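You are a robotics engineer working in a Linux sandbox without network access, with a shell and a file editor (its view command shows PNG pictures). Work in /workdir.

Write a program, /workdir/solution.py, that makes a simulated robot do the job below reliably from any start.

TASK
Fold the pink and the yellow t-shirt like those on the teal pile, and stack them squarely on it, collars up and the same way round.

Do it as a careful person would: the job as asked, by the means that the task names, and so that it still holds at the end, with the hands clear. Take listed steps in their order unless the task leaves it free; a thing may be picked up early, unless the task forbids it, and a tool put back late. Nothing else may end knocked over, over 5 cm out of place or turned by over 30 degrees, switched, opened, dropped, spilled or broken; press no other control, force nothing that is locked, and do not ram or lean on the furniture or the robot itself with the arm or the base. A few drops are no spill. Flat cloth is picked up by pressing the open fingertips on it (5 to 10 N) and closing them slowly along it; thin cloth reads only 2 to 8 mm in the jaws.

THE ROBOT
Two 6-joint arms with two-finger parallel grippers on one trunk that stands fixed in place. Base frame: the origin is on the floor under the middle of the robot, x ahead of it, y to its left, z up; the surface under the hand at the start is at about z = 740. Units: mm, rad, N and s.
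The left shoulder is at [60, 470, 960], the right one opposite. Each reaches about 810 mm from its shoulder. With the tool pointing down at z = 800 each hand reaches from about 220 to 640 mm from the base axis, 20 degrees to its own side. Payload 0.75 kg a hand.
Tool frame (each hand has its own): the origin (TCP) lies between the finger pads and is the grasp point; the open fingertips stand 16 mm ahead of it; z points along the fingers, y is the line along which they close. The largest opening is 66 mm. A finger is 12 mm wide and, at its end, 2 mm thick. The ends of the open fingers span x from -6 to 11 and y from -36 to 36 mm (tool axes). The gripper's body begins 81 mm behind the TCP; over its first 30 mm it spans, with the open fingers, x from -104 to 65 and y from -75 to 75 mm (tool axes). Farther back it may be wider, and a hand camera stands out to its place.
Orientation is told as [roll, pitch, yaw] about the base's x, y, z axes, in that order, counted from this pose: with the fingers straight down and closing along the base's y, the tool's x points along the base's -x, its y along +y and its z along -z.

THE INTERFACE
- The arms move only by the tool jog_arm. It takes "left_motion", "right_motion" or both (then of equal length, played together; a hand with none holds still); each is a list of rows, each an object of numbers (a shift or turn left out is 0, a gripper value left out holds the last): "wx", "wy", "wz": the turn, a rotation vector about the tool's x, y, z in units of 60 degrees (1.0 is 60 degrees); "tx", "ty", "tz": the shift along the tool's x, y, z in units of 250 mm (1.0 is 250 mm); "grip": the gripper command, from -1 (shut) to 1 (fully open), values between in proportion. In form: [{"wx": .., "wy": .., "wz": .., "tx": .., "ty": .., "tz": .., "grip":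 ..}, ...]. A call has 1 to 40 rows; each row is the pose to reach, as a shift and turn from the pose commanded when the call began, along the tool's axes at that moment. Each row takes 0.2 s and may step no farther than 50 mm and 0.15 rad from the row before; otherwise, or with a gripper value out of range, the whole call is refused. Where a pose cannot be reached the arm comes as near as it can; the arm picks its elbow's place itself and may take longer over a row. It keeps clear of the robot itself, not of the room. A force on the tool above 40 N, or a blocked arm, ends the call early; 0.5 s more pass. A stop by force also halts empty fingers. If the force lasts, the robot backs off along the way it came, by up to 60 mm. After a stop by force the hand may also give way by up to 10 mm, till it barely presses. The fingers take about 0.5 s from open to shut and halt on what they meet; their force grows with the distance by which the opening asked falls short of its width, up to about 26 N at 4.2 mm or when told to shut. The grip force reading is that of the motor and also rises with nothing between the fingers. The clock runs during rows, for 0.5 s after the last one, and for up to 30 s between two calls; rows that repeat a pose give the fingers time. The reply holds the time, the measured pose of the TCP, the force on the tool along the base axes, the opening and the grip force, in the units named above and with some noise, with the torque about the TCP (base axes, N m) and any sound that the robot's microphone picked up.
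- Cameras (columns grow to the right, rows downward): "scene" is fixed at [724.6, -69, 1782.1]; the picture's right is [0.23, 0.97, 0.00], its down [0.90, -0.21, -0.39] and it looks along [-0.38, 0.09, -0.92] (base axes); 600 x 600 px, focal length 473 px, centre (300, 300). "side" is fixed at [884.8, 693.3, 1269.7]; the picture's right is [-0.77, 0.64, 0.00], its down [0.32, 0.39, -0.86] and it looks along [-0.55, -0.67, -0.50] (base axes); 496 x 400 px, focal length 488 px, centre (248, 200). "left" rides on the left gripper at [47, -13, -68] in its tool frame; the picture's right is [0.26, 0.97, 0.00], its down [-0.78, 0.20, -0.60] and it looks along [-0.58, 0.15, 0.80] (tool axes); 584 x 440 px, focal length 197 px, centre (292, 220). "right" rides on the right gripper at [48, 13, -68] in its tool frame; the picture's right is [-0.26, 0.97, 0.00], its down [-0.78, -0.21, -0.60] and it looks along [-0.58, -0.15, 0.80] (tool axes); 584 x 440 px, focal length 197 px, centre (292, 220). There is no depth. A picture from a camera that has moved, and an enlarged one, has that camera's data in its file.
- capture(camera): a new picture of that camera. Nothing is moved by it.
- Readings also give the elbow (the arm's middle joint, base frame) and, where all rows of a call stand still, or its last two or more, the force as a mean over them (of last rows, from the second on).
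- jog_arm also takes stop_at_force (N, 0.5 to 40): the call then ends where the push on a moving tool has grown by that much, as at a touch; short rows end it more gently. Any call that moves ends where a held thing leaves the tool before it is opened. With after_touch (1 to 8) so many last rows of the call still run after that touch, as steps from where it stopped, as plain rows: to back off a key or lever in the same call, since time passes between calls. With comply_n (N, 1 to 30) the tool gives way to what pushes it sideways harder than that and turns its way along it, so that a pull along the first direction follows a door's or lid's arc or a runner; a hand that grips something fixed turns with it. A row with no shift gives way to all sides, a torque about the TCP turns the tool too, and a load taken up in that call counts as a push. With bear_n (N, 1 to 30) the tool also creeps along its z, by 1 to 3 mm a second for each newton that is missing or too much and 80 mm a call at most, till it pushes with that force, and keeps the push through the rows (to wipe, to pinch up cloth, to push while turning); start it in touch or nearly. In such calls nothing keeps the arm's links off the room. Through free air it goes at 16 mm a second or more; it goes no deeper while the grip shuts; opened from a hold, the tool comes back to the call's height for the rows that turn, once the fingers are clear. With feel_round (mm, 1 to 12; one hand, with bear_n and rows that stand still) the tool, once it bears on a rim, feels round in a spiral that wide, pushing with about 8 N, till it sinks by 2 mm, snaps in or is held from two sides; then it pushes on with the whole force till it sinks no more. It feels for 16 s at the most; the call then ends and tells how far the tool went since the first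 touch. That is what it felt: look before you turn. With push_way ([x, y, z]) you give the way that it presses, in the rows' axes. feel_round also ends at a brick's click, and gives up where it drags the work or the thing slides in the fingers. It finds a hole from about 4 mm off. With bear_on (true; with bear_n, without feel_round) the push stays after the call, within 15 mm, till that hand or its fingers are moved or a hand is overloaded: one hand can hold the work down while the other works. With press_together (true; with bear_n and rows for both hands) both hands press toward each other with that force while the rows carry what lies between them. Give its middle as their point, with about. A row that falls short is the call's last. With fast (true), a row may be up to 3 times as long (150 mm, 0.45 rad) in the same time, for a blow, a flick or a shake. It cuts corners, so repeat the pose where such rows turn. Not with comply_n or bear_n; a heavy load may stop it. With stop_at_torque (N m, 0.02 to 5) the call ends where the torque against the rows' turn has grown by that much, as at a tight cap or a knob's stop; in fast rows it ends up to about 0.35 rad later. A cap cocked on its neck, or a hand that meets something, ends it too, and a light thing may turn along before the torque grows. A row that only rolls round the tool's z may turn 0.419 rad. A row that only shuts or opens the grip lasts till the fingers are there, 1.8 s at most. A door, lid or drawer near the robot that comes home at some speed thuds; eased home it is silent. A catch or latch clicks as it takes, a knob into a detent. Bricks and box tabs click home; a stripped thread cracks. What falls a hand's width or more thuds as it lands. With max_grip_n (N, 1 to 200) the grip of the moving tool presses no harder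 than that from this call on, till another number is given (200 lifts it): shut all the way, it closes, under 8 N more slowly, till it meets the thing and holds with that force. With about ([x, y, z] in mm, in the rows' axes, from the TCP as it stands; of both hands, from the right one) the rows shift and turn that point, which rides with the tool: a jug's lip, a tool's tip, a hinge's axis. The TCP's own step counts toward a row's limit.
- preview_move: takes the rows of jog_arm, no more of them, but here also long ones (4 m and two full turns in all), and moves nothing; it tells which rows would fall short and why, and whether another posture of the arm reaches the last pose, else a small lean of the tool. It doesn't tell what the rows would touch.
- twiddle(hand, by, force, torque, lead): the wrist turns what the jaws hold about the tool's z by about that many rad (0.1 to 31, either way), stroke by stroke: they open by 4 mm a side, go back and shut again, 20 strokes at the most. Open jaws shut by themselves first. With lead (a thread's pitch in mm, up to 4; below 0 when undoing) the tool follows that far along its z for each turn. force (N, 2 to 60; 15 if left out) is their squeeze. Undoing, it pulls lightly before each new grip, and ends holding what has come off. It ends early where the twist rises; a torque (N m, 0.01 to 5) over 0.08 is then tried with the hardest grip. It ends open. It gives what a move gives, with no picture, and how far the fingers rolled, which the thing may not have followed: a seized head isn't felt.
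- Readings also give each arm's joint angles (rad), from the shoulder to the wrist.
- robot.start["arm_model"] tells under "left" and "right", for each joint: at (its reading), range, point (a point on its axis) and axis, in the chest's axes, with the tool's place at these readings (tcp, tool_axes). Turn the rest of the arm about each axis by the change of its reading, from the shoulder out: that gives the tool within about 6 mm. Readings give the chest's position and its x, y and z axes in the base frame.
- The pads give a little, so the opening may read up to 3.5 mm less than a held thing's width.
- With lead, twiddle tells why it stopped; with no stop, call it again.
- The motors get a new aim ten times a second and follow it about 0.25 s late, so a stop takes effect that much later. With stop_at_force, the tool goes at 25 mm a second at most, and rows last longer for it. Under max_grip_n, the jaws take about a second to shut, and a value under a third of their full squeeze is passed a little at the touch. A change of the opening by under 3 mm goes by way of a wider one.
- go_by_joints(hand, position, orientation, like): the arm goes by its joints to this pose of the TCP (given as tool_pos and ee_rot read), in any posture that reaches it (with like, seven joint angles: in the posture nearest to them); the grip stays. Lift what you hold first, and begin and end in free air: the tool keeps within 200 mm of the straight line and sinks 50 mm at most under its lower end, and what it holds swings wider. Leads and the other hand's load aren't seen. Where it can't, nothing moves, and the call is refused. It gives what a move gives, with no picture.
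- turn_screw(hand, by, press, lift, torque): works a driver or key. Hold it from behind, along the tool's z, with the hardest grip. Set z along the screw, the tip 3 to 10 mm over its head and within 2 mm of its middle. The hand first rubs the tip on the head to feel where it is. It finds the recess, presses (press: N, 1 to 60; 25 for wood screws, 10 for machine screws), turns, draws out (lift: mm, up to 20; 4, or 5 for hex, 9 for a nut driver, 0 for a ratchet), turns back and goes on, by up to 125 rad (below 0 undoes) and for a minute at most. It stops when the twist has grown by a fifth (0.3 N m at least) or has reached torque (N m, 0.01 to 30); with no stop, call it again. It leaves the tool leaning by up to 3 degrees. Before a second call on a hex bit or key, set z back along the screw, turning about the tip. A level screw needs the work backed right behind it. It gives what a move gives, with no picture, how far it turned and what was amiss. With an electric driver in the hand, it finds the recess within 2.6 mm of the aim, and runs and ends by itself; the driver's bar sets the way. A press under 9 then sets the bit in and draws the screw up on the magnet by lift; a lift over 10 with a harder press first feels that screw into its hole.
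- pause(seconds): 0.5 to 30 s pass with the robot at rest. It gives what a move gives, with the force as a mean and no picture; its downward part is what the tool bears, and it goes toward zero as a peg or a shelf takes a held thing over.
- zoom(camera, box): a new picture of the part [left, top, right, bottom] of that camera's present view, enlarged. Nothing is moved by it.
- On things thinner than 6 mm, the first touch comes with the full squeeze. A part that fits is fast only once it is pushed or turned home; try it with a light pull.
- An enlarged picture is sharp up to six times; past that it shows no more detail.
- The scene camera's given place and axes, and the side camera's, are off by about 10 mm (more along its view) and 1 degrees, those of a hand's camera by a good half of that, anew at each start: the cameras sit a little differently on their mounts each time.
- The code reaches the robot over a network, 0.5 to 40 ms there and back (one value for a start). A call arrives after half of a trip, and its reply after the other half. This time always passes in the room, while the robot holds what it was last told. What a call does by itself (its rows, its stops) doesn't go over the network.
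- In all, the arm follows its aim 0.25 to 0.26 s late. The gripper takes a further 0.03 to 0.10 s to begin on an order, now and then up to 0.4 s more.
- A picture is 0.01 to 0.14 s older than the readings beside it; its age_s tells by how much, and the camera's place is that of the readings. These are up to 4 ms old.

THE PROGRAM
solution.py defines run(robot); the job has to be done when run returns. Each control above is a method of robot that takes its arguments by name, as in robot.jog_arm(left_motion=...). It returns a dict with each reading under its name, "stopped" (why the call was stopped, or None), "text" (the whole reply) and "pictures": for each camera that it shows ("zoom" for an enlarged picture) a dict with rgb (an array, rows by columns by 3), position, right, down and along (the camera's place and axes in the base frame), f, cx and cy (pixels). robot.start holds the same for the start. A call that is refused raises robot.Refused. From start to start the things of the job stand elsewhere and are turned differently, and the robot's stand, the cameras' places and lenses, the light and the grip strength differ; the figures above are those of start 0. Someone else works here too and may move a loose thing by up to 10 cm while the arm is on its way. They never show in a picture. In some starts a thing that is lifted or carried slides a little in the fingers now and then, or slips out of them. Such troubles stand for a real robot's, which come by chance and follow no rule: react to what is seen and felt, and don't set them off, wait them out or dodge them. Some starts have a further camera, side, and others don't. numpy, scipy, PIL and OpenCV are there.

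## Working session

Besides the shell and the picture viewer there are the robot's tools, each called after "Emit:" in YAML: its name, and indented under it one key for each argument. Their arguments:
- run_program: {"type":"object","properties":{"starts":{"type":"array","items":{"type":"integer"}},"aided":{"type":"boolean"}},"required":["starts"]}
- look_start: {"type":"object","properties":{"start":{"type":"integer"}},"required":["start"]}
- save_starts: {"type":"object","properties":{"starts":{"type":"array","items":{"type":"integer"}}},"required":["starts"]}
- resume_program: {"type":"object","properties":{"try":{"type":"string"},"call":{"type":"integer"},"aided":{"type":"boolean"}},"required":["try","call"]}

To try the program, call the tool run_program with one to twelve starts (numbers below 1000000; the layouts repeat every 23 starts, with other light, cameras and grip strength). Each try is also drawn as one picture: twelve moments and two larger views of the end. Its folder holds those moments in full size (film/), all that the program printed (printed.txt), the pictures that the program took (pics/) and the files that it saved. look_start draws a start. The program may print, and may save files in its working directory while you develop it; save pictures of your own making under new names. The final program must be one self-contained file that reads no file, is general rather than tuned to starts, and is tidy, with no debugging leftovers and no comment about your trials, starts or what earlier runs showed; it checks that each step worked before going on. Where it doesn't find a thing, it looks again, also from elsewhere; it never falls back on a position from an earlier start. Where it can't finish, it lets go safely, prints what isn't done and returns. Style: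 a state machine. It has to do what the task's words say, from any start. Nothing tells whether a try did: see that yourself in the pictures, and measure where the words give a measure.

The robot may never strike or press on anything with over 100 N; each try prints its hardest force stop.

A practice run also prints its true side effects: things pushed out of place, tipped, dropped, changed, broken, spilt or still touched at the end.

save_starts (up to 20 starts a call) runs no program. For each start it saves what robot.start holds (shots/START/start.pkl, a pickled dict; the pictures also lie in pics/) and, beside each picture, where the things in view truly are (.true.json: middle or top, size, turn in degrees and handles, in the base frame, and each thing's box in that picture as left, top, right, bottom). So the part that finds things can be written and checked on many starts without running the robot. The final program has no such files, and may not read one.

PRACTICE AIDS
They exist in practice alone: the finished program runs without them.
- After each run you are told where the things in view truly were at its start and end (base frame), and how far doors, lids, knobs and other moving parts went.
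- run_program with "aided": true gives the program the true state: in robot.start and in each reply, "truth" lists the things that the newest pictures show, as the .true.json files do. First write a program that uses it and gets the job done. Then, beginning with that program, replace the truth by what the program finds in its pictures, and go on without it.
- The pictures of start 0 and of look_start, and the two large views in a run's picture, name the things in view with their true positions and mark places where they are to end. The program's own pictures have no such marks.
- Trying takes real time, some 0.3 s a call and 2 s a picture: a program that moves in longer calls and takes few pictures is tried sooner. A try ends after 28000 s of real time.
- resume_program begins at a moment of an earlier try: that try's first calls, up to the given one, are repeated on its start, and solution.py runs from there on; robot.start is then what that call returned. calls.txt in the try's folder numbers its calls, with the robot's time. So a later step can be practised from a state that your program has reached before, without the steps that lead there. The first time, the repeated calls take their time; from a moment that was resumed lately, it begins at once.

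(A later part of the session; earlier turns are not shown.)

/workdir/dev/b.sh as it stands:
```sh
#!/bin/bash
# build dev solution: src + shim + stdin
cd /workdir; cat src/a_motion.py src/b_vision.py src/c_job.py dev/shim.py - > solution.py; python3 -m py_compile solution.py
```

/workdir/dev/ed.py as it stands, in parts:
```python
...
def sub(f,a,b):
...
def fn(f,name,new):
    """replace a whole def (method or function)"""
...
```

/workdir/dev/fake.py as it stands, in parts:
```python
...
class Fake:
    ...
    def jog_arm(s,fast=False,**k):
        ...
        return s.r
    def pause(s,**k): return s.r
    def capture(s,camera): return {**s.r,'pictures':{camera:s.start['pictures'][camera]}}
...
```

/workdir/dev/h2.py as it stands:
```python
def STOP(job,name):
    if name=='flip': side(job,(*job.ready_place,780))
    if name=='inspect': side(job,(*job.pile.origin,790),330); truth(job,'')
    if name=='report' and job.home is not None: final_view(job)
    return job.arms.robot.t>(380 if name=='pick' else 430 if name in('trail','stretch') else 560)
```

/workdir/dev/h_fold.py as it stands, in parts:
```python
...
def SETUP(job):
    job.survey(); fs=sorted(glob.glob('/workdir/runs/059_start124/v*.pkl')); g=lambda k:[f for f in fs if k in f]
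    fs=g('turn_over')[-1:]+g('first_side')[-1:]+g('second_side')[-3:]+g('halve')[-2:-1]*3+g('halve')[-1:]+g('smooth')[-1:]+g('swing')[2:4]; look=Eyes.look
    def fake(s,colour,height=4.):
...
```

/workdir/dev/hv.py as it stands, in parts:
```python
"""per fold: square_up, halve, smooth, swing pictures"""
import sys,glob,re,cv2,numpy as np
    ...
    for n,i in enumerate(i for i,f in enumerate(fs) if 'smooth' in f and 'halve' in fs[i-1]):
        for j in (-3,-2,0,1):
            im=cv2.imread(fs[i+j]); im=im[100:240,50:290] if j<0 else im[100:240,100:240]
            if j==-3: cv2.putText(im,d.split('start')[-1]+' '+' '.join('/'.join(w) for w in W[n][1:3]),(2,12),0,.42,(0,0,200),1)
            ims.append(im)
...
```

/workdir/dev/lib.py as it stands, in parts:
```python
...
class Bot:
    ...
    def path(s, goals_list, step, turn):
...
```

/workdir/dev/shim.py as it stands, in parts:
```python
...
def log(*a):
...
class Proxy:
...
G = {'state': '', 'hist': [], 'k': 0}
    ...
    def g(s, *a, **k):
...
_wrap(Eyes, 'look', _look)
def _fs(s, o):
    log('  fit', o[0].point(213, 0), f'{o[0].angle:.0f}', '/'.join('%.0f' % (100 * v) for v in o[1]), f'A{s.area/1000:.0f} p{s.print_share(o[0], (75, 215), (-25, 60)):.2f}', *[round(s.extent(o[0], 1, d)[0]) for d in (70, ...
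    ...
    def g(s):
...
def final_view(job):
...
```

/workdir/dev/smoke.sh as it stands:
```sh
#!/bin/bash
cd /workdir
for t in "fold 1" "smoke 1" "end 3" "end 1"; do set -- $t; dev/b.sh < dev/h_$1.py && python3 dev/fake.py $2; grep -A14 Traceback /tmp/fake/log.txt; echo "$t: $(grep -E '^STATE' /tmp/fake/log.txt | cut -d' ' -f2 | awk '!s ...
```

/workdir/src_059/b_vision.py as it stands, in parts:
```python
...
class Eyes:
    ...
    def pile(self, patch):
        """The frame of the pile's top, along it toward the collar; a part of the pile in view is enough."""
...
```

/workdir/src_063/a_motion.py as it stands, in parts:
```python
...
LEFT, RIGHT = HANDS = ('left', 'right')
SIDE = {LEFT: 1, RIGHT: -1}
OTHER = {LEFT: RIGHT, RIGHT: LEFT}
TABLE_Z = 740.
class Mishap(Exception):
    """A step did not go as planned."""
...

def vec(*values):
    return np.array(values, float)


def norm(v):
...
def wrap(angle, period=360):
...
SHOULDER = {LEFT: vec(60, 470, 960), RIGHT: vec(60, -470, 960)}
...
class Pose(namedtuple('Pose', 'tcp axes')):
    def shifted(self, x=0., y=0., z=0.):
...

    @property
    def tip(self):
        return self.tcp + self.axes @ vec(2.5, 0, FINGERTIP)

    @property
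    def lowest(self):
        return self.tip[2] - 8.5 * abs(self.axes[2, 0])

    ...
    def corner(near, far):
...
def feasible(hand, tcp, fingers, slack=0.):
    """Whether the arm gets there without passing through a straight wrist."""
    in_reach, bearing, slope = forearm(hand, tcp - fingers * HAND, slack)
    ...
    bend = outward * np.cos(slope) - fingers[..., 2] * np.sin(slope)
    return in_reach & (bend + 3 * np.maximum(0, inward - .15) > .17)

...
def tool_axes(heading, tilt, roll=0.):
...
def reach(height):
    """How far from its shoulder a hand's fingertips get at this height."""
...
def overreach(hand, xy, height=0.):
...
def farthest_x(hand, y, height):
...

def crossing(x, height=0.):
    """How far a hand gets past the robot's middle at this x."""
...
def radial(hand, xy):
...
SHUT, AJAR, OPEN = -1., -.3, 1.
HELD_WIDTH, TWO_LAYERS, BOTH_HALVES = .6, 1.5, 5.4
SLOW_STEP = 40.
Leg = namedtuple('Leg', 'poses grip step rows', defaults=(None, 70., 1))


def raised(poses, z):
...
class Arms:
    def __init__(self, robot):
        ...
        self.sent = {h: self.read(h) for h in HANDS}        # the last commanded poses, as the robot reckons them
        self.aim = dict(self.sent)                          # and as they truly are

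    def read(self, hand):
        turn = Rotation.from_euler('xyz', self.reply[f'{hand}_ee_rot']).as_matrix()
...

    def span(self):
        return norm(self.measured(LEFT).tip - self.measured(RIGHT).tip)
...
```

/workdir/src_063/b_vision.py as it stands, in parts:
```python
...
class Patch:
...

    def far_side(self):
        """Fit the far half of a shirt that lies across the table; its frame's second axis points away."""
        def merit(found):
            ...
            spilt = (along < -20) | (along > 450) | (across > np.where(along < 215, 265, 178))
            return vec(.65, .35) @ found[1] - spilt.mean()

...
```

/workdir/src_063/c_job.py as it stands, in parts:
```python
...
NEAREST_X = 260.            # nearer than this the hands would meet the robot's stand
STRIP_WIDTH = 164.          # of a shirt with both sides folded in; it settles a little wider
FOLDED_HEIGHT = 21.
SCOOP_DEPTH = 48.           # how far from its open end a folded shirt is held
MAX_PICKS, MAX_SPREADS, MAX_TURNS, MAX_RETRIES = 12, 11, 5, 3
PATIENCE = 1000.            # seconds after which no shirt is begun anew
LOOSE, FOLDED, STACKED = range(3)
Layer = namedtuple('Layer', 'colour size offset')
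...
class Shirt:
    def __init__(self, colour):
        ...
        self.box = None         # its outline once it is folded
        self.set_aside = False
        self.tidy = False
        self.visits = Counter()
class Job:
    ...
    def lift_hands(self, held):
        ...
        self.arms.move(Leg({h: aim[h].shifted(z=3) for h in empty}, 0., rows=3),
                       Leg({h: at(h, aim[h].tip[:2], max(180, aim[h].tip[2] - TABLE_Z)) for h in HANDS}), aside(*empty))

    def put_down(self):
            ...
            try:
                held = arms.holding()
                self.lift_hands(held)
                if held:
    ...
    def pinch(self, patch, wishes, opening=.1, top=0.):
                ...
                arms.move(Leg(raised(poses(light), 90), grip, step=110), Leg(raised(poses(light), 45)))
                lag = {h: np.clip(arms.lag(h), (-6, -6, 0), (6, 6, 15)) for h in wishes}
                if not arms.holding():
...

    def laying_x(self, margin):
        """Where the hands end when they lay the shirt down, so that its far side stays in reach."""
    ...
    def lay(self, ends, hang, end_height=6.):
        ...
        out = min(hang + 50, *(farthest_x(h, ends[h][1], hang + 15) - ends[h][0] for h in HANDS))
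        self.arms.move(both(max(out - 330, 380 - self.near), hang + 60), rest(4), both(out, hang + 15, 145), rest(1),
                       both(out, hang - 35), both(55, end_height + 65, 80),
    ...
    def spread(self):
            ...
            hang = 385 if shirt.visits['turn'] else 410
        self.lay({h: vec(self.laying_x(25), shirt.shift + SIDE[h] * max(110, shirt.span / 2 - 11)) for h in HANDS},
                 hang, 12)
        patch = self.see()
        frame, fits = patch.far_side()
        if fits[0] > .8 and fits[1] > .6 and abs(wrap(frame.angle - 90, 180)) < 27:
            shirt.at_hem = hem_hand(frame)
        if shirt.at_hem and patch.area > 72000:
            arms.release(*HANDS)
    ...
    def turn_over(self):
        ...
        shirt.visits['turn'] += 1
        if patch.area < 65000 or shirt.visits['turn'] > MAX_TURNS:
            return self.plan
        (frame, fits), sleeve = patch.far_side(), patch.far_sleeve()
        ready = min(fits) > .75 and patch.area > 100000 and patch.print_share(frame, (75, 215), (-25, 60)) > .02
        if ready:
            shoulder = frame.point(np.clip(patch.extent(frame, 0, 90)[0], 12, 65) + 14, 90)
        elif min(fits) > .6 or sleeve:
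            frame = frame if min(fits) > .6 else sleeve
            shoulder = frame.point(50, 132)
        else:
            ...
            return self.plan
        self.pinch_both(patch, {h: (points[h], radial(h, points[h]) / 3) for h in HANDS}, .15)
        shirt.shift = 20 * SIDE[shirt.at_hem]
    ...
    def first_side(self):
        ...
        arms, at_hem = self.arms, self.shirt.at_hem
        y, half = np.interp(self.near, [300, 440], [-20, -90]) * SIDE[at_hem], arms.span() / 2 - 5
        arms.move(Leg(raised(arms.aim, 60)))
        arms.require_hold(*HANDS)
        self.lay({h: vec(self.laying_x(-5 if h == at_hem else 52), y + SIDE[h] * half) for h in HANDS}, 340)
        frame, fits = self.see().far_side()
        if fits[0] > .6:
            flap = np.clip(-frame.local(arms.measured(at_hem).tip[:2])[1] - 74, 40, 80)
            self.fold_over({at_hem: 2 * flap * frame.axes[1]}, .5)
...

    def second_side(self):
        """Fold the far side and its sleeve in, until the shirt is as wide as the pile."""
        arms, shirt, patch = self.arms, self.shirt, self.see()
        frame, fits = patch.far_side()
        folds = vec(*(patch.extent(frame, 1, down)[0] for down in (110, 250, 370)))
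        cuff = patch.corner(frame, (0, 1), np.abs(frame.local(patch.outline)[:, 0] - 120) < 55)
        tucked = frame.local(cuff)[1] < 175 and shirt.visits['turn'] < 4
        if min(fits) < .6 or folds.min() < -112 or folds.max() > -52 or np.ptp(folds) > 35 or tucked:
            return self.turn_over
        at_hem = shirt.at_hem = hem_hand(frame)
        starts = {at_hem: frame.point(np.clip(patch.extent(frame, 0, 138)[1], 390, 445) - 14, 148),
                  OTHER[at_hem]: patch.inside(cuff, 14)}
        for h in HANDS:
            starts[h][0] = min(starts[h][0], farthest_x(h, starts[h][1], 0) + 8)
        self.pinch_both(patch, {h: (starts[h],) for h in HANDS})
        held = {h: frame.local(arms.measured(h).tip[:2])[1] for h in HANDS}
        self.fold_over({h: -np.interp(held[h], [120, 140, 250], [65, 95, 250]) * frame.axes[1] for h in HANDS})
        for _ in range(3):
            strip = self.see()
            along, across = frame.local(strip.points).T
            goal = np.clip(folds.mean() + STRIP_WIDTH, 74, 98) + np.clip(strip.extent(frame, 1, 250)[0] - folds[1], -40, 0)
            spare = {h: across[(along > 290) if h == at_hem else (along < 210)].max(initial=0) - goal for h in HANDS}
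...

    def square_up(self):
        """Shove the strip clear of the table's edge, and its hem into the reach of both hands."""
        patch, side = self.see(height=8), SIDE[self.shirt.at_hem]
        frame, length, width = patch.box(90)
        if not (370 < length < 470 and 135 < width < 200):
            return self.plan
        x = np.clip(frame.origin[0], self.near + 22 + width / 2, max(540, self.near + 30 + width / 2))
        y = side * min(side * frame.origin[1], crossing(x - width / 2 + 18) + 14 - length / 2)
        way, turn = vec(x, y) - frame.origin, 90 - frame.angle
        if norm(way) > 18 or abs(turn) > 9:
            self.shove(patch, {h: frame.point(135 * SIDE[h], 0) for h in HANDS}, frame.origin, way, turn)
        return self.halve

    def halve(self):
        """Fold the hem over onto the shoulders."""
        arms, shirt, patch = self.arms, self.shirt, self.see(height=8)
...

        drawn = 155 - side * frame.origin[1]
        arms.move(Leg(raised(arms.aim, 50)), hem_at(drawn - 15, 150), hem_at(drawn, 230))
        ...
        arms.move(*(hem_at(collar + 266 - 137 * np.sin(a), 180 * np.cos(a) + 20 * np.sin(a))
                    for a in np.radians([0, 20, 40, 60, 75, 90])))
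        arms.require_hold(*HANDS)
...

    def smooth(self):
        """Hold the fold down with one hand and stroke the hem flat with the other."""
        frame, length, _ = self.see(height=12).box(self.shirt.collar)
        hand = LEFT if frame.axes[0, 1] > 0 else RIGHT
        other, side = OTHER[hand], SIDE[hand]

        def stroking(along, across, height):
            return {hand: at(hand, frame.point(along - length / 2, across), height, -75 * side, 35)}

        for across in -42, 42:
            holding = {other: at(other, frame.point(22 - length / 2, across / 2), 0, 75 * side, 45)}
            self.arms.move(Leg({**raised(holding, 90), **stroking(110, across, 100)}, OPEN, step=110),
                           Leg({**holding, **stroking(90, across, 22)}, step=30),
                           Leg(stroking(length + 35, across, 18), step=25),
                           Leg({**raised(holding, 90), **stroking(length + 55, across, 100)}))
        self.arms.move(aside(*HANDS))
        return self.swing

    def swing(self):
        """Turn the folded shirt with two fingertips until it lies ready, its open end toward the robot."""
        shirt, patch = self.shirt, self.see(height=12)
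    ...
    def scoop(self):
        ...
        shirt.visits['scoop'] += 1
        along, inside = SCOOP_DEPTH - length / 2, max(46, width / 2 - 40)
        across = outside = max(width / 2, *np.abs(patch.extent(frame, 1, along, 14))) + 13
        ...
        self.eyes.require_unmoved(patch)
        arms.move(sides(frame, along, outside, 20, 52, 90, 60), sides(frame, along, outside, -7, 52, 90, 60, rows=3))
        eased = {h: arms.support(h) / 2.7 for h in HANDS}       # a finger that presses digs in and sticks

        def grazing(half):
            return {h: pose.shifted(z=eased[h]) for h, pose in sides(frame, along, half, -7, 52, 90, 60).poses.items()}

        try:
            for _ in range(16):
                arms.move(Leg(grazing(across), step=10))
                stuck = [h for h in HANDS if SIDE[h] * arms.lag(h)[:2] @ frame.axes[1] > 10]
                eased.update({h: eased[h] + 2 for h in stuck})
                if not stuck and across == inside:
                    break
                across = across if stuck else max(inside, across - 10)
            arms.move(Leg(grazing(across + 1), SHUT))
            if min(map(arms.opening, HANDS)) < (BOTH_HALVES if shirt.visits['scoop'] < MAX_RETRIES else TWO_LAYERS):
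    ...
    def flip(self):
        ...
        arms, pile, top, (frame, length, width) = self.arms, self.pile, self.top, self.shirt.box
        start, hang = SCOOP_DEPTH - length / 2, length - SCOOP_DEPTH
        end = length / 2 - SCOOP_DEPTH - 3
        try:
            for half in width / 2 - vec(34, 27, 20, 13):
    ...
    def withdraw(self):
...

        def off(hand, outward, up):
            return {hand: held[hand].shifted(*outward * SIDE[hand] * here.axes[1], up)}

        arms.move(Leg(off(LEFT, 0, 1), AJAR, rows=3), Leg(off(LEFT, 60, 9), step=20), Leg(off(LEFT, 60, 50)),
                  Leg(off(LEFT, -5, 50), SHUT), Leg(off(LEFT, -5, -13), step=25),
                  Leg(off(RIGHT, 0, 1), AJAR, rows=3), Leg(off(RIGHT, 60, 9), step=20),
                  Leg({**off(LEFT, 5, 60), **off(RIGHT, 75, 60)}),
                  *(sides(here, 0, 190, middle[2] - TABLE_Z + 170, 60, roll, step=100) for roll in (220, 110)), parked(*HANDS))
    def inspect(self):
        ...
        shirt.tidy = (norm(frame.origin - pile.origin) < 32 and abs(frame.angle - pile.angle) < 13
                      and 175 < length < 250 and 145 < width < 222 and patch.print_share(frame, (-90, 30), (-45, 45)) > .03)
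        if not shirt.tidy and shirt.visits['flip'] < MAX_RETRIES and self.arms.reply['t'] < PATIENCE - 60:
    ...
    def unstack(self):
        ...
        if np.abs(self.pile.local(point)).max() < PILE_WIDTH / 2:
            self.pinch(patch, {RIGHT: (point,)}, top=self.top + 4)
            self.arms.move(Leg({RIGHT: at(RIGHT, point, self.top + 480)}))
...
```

```bash
cd /workdir && python3 - <<'E'
import sys; sys.path.insert(0,'dev')
from ed import *
sub('a','''    return in_reach & (bend + 3 * np.maximum(0, inward - .15) > .17)''','''    ahead = outward * np.sin(slope) + fingers[..., 2] * np.cos(slope)
    return in_reach & (bend + 3 * np.maximum(0, inward - .15) > .17) & (ahead > -.487)''')
sub('a','''"""Whether the arm gets there without passing through a straight wrist."""''','''"""Whether the arm gets there with its wrist neither straight nor bent too far."""''')
sub('a','''    @property
    def tip(self):''','''    def rolled(self, angle):
        return Pose(self.tcp, self.axes @ Rotation.from_euler('z', -angle, degrees=True).as_matrix())

    @property
    def tip(self):''')
sub('a','''# and as they truly are
''','''# and as they truly are
        self.adrift = set()                                 # hands whose commanded pose is known only roughly
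''')
fn('a','move','''
    def go_by_joints(self, hand, pose, like):
        """Bring a hand to this pose by its joints, which also fixes its commanded pose."""
        sent = self.uncorrected(hand, pose)
        turn = Rotation.from_matrix(sent.axes @ tool_axes(0, 0).T).as_euler('xyz')
        try:
            self.reply = self.robot.go_by_joints(hand=hand, position=sent.tcp.tolist(), orientation=turn.tolist(),
                                                 like=[float(angle) for angle in like])
        except self.robot.Refused:
            return
        self.aim[hand], self.sent[hand] = pose, sent
        self.adrift.discard(hand)
        if self.reply['stopped']:
            self.lose_track(*HANDS)

    def lose_track(self, *hands):
        self.adrift.update(hands)
        for hand in hands:
            self.aim[hand], self.sent[hand] = self.measured(hand), self.read(hand)

    def play(self, legs, rows):
        """Send the rows; gives how many of them were done, which is fewer if one lay a little out of reach."""
        motions = {f'{h}_motion': [self.encode(h, poses[h], legs[number]) for number, poses in rows] for h in rows[0][1]}
        try:
            self.reply = self.robot.jog_arm(fast=True, **motions)
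        except self.robot.Refused as refusal:
            raise Mishap(f'a move was refused: {refusal}') from refusal
        stopped = self.reply['stopped']
        if stopped:
            self.lose_track(*HANDS)
            row = re.search(r'row (\\d+).*force', stopped)
            raise Stopped(stopped, rows[:int(row[1])] if row else [])
        short = re.findall(SHORTFALL, self.reply['text'])
        done = min([len(rows), *(int(row) for _, row, _, _ in short)])
        for hand, pose in rows[done - 1][1].items():
            self.aim[hand], self.sent[hand] = pose, self.uncorrected(hand, pose)
        self.lose_track(*(hand for hand, *_ in short))
        if any(not mm or float(mm) > 22 or float(rad) > .3 for _, _, mm, rad in short):
            raise Mishap('a pose is out of reach')
        return done

    def move(self, *legs):
        """Play the legs. Speed alone can trip the force limit, so a fast leg that is stopped goes on slowly."""
        for hand in [h for h in HANDS if h in self.adrift and not self.holds(h) and self.height(h) > 150]:
            self.go_by_joints(hand, self.aim[hand], self.joints(hand))
        rows = self.rows(legs)
        try:
            while rows:
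                done = self.play(legs, rows[:40])
                fell_short, rows = done < len(rows[:40]), rows[done:]
                if fell_short:
                    number, poses = rows[0]
                    rows[:1] = [(number, bridge) for _, bridge in self.rows([Leg(poses, step=legs[number].step)])]
        except Stopped as stop:
            begun = [number for number, _ in stop.rows if legs[number].poses]
            if not begun or legs[begun[-1]].step <= SLOW_STEP:
                raise
            self.move(*(leg._replace(step=min(leg.step, SLOW_STEP)) for leg in legs[begun[-1]:]))

    def unwind(self):
        """Open, lift and roll back each hand that is rolled over."""
        wound = [h for h in HANDS if abs(self.joints(h)[4] + self.joints(h)[6]) > 2.9 or abs(self.joints(h)[4]) > 2.4]
        if wound:
            try:
                self.move(*(Leg({h: self.aim[h].shifted(y=out * SIDE[h], z=up) for h in wound}, 0., SLOW_STEP, 3)
                            for out, up in ((0, 3), (60, 100))))
            finally:
                for h in wound:
                    self.go_by_joints(h, aside(h).poses[h], (0, 0, 0, 1.7, 0, 1.4, 0))
''')
sub('a','''    def span(self):''','''    def height(self, hand):
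        return self.aim[hand].tip[2] - TABLE_Z

    def joints(self, hand):
        return self.reply[f'{hand}_joint angles']

    def span(self):''')
sub('a','''SLOW_STEP = 40.
''','''SLOW_STEP = 40.
SHORTFALL = r'(left|right) hand out of reach\\D*(\\d+)(?:.*?short by ([\\d.]+) mm and ([\\d.]+) rad)?'
''')
sub('a','''def vec(*values):''','''class Stopped(Mishap):
    """The robot ended a move early; if a force did it, rows are those that had been begun."""

    def __init__(self, reason, rows):
        super().__init__(f'a move ended early: {reason}')
        self.rows = rows


def vec(*values):''')
sub('c','''            try:
                held = arms.holding()''','''            try:
                arms.unwind()
                held = arms.holding()''')
sub('c','max(180, aim[h].tip[2] - TABLE_Z)','max(180, self.arms.height(h))')
sub('c','''        def off(hand, outward, up):
            return {hand: held[hand].shifted(*outward * SIDE[hand] * here.axes[1], up)}''','''        def off(hand, outward, up, roll=0.):
            return {hand: held[hand].shifted(*outward * SIDE[hand] * here.axes[1], up).rolled(roll)}''')
sub('c','''Leg(off(LEFT, 60, 50)),
                  Leg(off(LEFT, -5, 50), SHUT), Leg(off(LEFT, -5, -13), step=25),''','''Leg(off(LEFT, 60, 50, -20)),
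                  Leg(off(LEFT, -5, 50, -20), SHUT), Leg(off(LEFT, -5, -12, -20), step=25),''')
sub('c','**off(LEFT, 5, 60)','**off(LEFT, 5, 60, -20)')
# 2
sub('b','''    def far_side(self):
        """Fit the far half of a shirt that lies across the table; its frame's second axis points away."""''','''    def far_side(self, at_hem):
        """Fit the far half of a shirt that lies across the table, its hem likely on this side if one is given."""''')
sub('b','''            return vec(.65, .35) @ found[1] - spilt.mean()''','''            return vec(.65, .35) @ found[1] - spilt.mean() - .15 * found[0].hand * SIDE.get(at_hem, 0)''')
sub('c','''        frame, fits = patch.far_side()
        if fits[0] > .8 and fits[1] > .6 and abs(wrap(frame.angle - 90, 180)) < 27:''','''        frame, fits = patch.far_side(shirt.at_hem)
        if fits[0] > .8 and fits[1] > .6 and abs(wrap(frame.angle - 90, 180)) < 22:''')
sub('c','if shirt.at_hem and patch.area > 72000:','if shirt.at_hem and self.area_of(patch) > 72000:')
sub('c','if patch.area < 65000 or','if self.area_of(patch) < 65000 or')
sub('c','(frame, fits), sleeve = patch.far_side(), patch.far_sleeve()','(frame, fits), sleeve = patch.far_side(shirt.at_hem), patch.far_sleeve()')
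sub('c','ready = min(fits) > .75 and patch.area > 100000 and','ready = min(fits) > .75 and self.area_of(patch) > 100000 and')
sub('c','''+ 14, 90)
        elif min(fits) > .6 or sleeve:
            frame = frame if min(fits) > .6 else sleeve
            shoulder = frame.point(50, 132)''','''+ 14, 86)
        elif fits[0] > .8 and fits[1] > .6:
            shoulder = frame.point(50, 132)
        elif sleeve and hem_hand(sleeve) == shirt.at_hem:
            frame, shoulder = sleeve, sleeve.point(50, 132)''')
sub('c','''        self.pinch_both(patch, {h: (points[h], radial(h, points[h]) / 3) for h in HANDS}, .15)''','''        self.pinch_both(patch, {h: (drawn_in(h, points[h]), radial(h, points[h]) / 3) for h in HANDS}, .15)''')
sub('a','''def crossing(x''','''def drawn_in(hand, xy):
    """The place on the table, brought toward the robot if the hand does not reach it."""
    return vec(min(xy[0], farthest_x(hand, xy[1], 0) + 8), xy[1])


def crossing(x''')
# 3
fn('c','laying_x','''
    def area_of(self, patch):
        """The area of a shirt that has been laid out, with the part that hangs over the table's edge."""
        return patch.area + 420 * max(0, self.edge + 15 - self.laying_x)
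''')
sub('c','''    @property
    def ready_place(self):''','''    @property
    def laying_x(self):
        """Where the hands end when they lay the shirt out, so that its far side stays in reach."""
        return min(self.near + 25, 400)

    @property
    def ready_place(self):''')
sub('c','self.laying_x(25)','self.laying_x')
sub('c','both(max(out - 330, 380 - self.near), hang + 60)','both(max(out - 330, 405 - self.laying_x), hang + 60)')
sub('c','''        y, half = np.interp(self.near, [300, 440], [-20, -90]) * SIDE[at_hem], arms.span() / 2 - 5
''','''        x, half = min(self.near + 75, 498), arms.span() / 2 - 5
        y = SIDE[at_hem] * (min(190, crossing(x - 12) - 8) - half)
''')
sub('c','vec(self.laying_x(-5 if h == at_hem else 52), y + SIDE[h] * half)','vec(x - 57 * (h == at_hem), y + SIDE[h] * half)')
sub('c','self.see().far_side()','self.see().far_side(at_hem)')
sub('c','[1] - 74, 40, 80)','[1] - 72, 40, 82)')
fn('c','second_side','''
    def second_side(self):
        """Fold the far side and its sleeve in, so that the shirt is as wide as the pile."""
        arms, shirt, patch = self.arms, self.shirt, self.see()
        frame, fits = patch.far_side(shirt.at_hem)
        folds = vec(*(patch.extent(frame, 1, down)[0] for down in (110, 250, 370)))
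        cuff = patch.corner(frame, (0, 1), np.abs(frame.local(patch.outline)[:, 0] - 120) < 55)
        tucked = frame.local(cuff)[1] < 175 and shirt.visits['turn'] < 4
        if min(fits) < .6 or folds.min() < -112 or folds.max() > -52 or np.ptp(folds) > 35 or tucked:
            return self.turn_over
        at_hem = shirt.at_hem = hem_hand(frame)
        starts = {at_hem: frame.point(np.clip(patch.extent(frame, 0, 138)[1], 390, 445) - 14, 148),
                  OTHER[at_hem]: patch.inside(cuff, 14)}
        self.pinch_both(patch, {h: (drawn_in(h, starts[h]),) for h in HANDS})
        held = {h: frame.local(arms.measured(h).tip[:2])[1] for h in HANDS}
        deeper = 2 * (90 - np.clip(folds.mean() + STRIP_WIDTH, 76, 95))
        self.fold_over({h: -(np.interp(held[h], [120, 140, 250], [65, 95, 250]) + deeper) * frame.axes[1] for h in HANDS})
        arms.release(*HANDS)
        shirt.collar = frame.angle + 180
        return self.square_up
''')
sub('c','STRIP_WIDTH = 164. ','STRIP_WIDTH = 170. ')
fn('c','square_up','''
    def square_up(self):
        """If need be, shove the strip clear of the table's edge, and its hem into the reach of both hands."""
        patch, side = self.see(height=8), SIDE[self.shirt.at_hem]
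        frame, length, width = patch.box(90)
        if not (370 < length < 470 and 135 < width < 196):
            return self.plan
        corners = frame.point(side * vec(length / 2 - 16, -length / 2), width / 2 - 18)
        if corners[:, 0].min() < self.near + 16 or overreach(OTHER[self.shirt.at_hem], corners[0]) > 15:
            x = max(frame.origin[0], self.near + 20 + width / 2)
            y = side * min(side * frame.origin[1], crossing(x - width / 2 + 18) + 14 - length / 2)
            self.shove(patch, {h: frame.point(175 * SIDE[h], 0) for h in HANDS}, frame.origin, vec(x, y) - frame.origin,
                       90 - frame.angle)
        return self.halve
''')
sub('c','drawn = 155 - side * frame.origin[1]','drawn = np.interp(frame.origin[0], [480, 550], [155, 180]) - side * frame.origin[1]')
sub('c','''                    for a in np.radians([0, 20, 40, 60, 75, 90])))''','''                    for a in np.radians([0, 20, 40, 60, 75, 90])), hem_at(collar + PULL, 22))''')
fn('c','smooth','''
    def smooth(self):
        """Hold the fold down with one hand and stroke the hem flat with the other."""
        arms, (frame, length, _) = self.arms, self.see(height=12).box(self.shirt.collar)
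        hand = LEFT if frame.axes[0, 1] > 0 else RIGHT
        other, side = OTHER[hand], SIDE[hand]

        def stroking(along, across, height):
            return {hand: at(hand, frame.point(along - length / 2, across), height, -75 * side, 35)}

        for across, grip in STROKES:
            holding = {other: at(other, frame.point(22 - length / 2, across / 2), 0, 75 * side, 45)}
            arms.move(Leg({**raised(holding, 90), **stroking(110, across, 100)}, grip, step=110),
                      Leg({**holding, **stroking(90, across, 22)}, step=30))
            height = 18 - np.clip(arms.lag(hand)[2], -4, 6)
            arms.move(Leg(stroking(105, across, height), step=25), Leg(stroking(length + 35, across, height), step=25),
                      Leg({**raised(holding, 90), **stroking(length + 55, across, 100)}))
        arms.move(aside(*HANDS))
        return self.swing
''')
sub('c','LOOSE, FOLDED','PULL, STROKES = 80, [(-42, OPEN), (42, OPEN)]\nLOOSE, FOLDED')
# 7
sub('c','''        along, inside = SCOOP_DEPTH - length / 2,''','''        shirt.depth = SCOOP_DEPTH + 12 * min(2, shirt.visits['scoop'] - 1)
        along, inside = shirt.depth - length / 2,''')
sub('c','''        arms.move(sides(frame, along, outside, 20, 52, 90, 60), sides(frame, along, outside, -7, 52, 90, 60, rows=3))
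        eased = {h: arms.support(h) / 2.7 for h in HANDS}       # a finger that presses digs in and sticks

        def grazing(half):
            return {h: pose.shifted(z=eased[h]) for h, pose in sides(frame, along, half, -7, 52, 90, 60).poses.items()}

        try:
            for _ in range(16):
                arms.move(Leg(grazing(across), step=10))
                stuck = [h for h in HANDS if SIDE[h] * arms.lag(h)[:2] @ frame.axes[1] > 10]
                eased.update({h: eased[h] + 2 for h in stuck})
                if not stuck and across == inside:
                    break
                across = across if stuck else max(inside, across - 10)
''','''        eased = {LEFT: 3., RIGHT: 0.}

        def grazing(half):
            return {h: pose.shifted(z=eased[h]) for h, pose in sides(frame, along, half, -7, 52, 90, 60).poses.items()}

        arms.move(Leg(raised(grazing(outside), 25), step=50), Leg(grazing(outside), step=50, rows=3))
        eased = {h: eased[h] + arms.support(h) / 2.7 for h in HANDS}
        try:
            for _ in range(16):
                arms.move(Leg(grazing(across), step=10))
                if arms.lag(LEFT)[:2] @ frame.axes[1] > 10:     # this near its shoulder, a finger that presses sticks
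                    eased[LEFT] += 2
                elif across > inside:
                    across = max(inside, across - 10)
                else:
                    break
''')
sub('c','''        start, hang = SCOOP_DEPTH - length / 2, length - SCOOP_DEPTH
        end = length / 2 - SCOOP_DEPTH - 3
''','''        hang = length - self.shirt.depth
        start, end = length / 2 - hang, hang - length / 2 - 3
''')
sub('c','''        self.set_aside = False
        self.tidy''','''        self.depth = 0.         # how far from its open end it is then held
        self.set_aside = False
        self.tidy''')
sub('c','# how far from its open end a folded shirt is held','# how far from its open end a folded shirt is first taken')
# 8
sub('c','''                lag = {h: np.clip(arms.lag(h), (-6, -6, 0), (6, 6, 15)) for h in wishes}''','''                most = {h: np.interp(norm(points[h] - SHOULDER[h][:2]), [280, 420], [3, 15]) for h in wishes}
                lag = {h: np.clip(arms.lag(h), (-6, -6, 0), (6, 6, most[h])) for h in wishes}''')
sub('c','top=self.top + 4)','top=self.top - 4)')
sub('c','175 < length < 250 and 145 < width < 222','170 < length < 260 and 145 < width < 232')
E
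sed -i 's/^def _fs(s, o):/def _fs(s, o, *a):/' dev/shim.py
python3 - <<'E'
s=open('/workdir/dev/h2.py').read()
s=s.replace("    if name=='report' and job.home is not None: final_view(job)\n","""    if name=='report' and job.home is not None:
        try: final_view(job)
        except Mishap: pass
    if name=='halve':
        global PULL,STROKES
        k=int(abs(job.eyes.error[0])*1000)+G.setdefault('nh',0); G['nh']+=1
        PULL=(80,50)[k%2]; STROKES=([(-42,1.),(42,1.)],[(-58,.1),(58,.1),(0,.1)],[(0,1.),(-55,.3),(55,.3)])[k%3]; log('  variant',PULL,'ABC'[k%3])
""")
open('/workdir/dev/h2.py','w').write(s)
s=open('/workdir/dev/hv.py').read()
s=s.replace("+' '+' '.join(","+' '+re.findall(r'variant (.*)',L)[n]+' '+' '.join(").replace("for j in (-3,-2,0,1):","for j in (-3,-2,0,1):")
open('/workdir/dev/hv.py','w').write(s)
s=open('/workdir/dev/fake.py').read()
s=s.replace("    def pause(","""    def go_by_joints(s,hand,position,orientation,like):
        s.r=dict(s.r); s.p[hand]=np.array(position); s.a[hand]=R.from_euler('xyz',orientation).as_matrix()@s.B; s.r[hand+'_tool_pos']=position; s.r[hand+'_ee_rot']=orientation; return s.r
    def pause(""")
open('/workdir/dev/fake.py','w').write(s)
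s=open('/workdir/dev/h_fold.py').read().replace("g('second_side')[-3:]","g('second_side')[-3:-2]")
open('/workdir/dev/h_fold.py','w').write(s)
E
dev/smoke.sh; grep -h -o "[^']*out of reach, appr[^']*" runs/0[3-6]*/log.txt | sed 's/[0-9.]\+/N/g' | sort | uniq -c | sort -rn | cut -c1-260 | head -20
```

```text
fold 1: survey turn_over first_side second_side square_up halve smooth swing set_aside plan pick 
smoke 1: survey plan pick trail stretch spread turn_over 
spread: no side of the shirt was found
trail: the trailing end is out of reach
end 3: survey fetch_pile set_aside swing plan bring scoop flip inspect unstack return_pile pick trail 
trail: the trailing end is out of reach
end 1: survey fetch_pile set_aside swing plan bring scoop flip inspect unstack return_pile pick trail 
trail: the trailing end is out of reach
    111 right hand out of reach, approached as far as the arm can: row N (row N: joint N at its end (N is at the shoulder); short by N mm and N rad)
     56 left hand out of reach, approached as far as the arm can: row N (row N: joint N at its end (N is at the shoulder); short by N mm and N rad)
     55 right hand out of reach, approached as far as the arm can: row N (row N: joint N, N at its end (N is at the shoulder); short by N mm and N rad)
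     51 right hand out of reach, approached as far as the arm can: row N (row N: joint N, N, N at its end (N is at the shoulder); short by N mm and N rad)
      6 t take that pose from this posture; short by N mm and N rad)", "right hand out of reach, approached as far as the arm can: row N (row N: the arm can
      6   mv#N tN l:[N N N] e[N N N] Fz-N wN r:[ N -N  N] e[N N N] Fz-N wN  (["left hand out of reach, approached as far as the arm can: row N (row N: the arm can
      5 s body; short by N mm and N rad)", "right hand out of reach, approached as far as the arm can: row N (row N: the arm would meet the robot
      3 left hand out of reach, approached as far as the arm can: row N (row N: the arm would meet the other arm; short by N mm and N rad)
      3   mv#N tN l:[N N N] e[N N N] FzN wN r:[ N -N   N] e[N N N] FzN wN  (["left hand out of reach, approached as far as the arm can: row N (row N: the arm would meet the robot
      2   mv#N tN l:[N N N] e[N N N] FzN wN r:[ N -N  N] e[N N N] FzN wN  (["left hand out of reach, approached as far as the arm can: row N (row N: the arm would meet the robot
      2   mv#N tN l:[N N  N] e[N N N] FzN wN r:[N N  N] e[N N N] FzN wN  (["right hand out of reach, approached as far as the arm can: row N (row N: the arm would meet the robot
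      2   mv#N tN l:[N N  N] e[ N -N -N] FzN wN r:[N  N   N] e[N N N] FzN wN  (["right hand out of reach, approached as far as the arm can: row N (row N: the arm would meet the robot
      2   mv#N tN l:[N N   N] e[N N N] FzN wN r:[N N  N] e[N N N] FzN wN  (["right hand out of reach, approached as far as the arm can: row N (row N: the arm would meet the robot
      1   mv#N tN l:[N N N] e[N N N] FzN wN r:[ N -N  N] e[N N N] FzN wN  (["right hand out of reach, approached as far as the arm can: row N (row N: the arm would meet the robot
      1   mv#N tN l:[N N N] e[N N N] Fz-N wN r:[ N -N  N] e[N N N] FzN wN  (["left hand out of reach, approached as far as the arm can: row N (row N: the arm can
      1   mv#N tN l:[N N N] e[N N N] Fz-N wN r:[ N -N  N] e[N N N] Fz-N wN  (["right hand out of reach, approached as far as the arm can: row N (row N: the arm can
      1   mv#N tN l:[N N N] e[ N -N -N] Fz-N wN r:[ N -N    N] e[N N N] FzN wN  (["right hand out of reach, approached as far as the arm can: row N (row N: the arm would meet the robot
      1   mv#N tN l:[N N  N] e[ N -N -N] FzN wN r:[N N  N] e[N N N] FzN wN  (["right hand out of reach, approached as far as the arm can: row N (row N: the arm would meet the robot
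      1   mv#N tN l:[N N   N] e[N N N] FzN wN r:[N N   N] e[N N N] FzN wN  (["right hand out of reach, approached as far as the arm can: row N (row N: the arm would meet the robot
```

```bash
cd /workdir && sed -i 's/\[6\]) > 2.9 or/[6]) > 2.4 or/' src/a_motion.py && dev/b.sh < dev/h2.py
```

```text
(no output)
```

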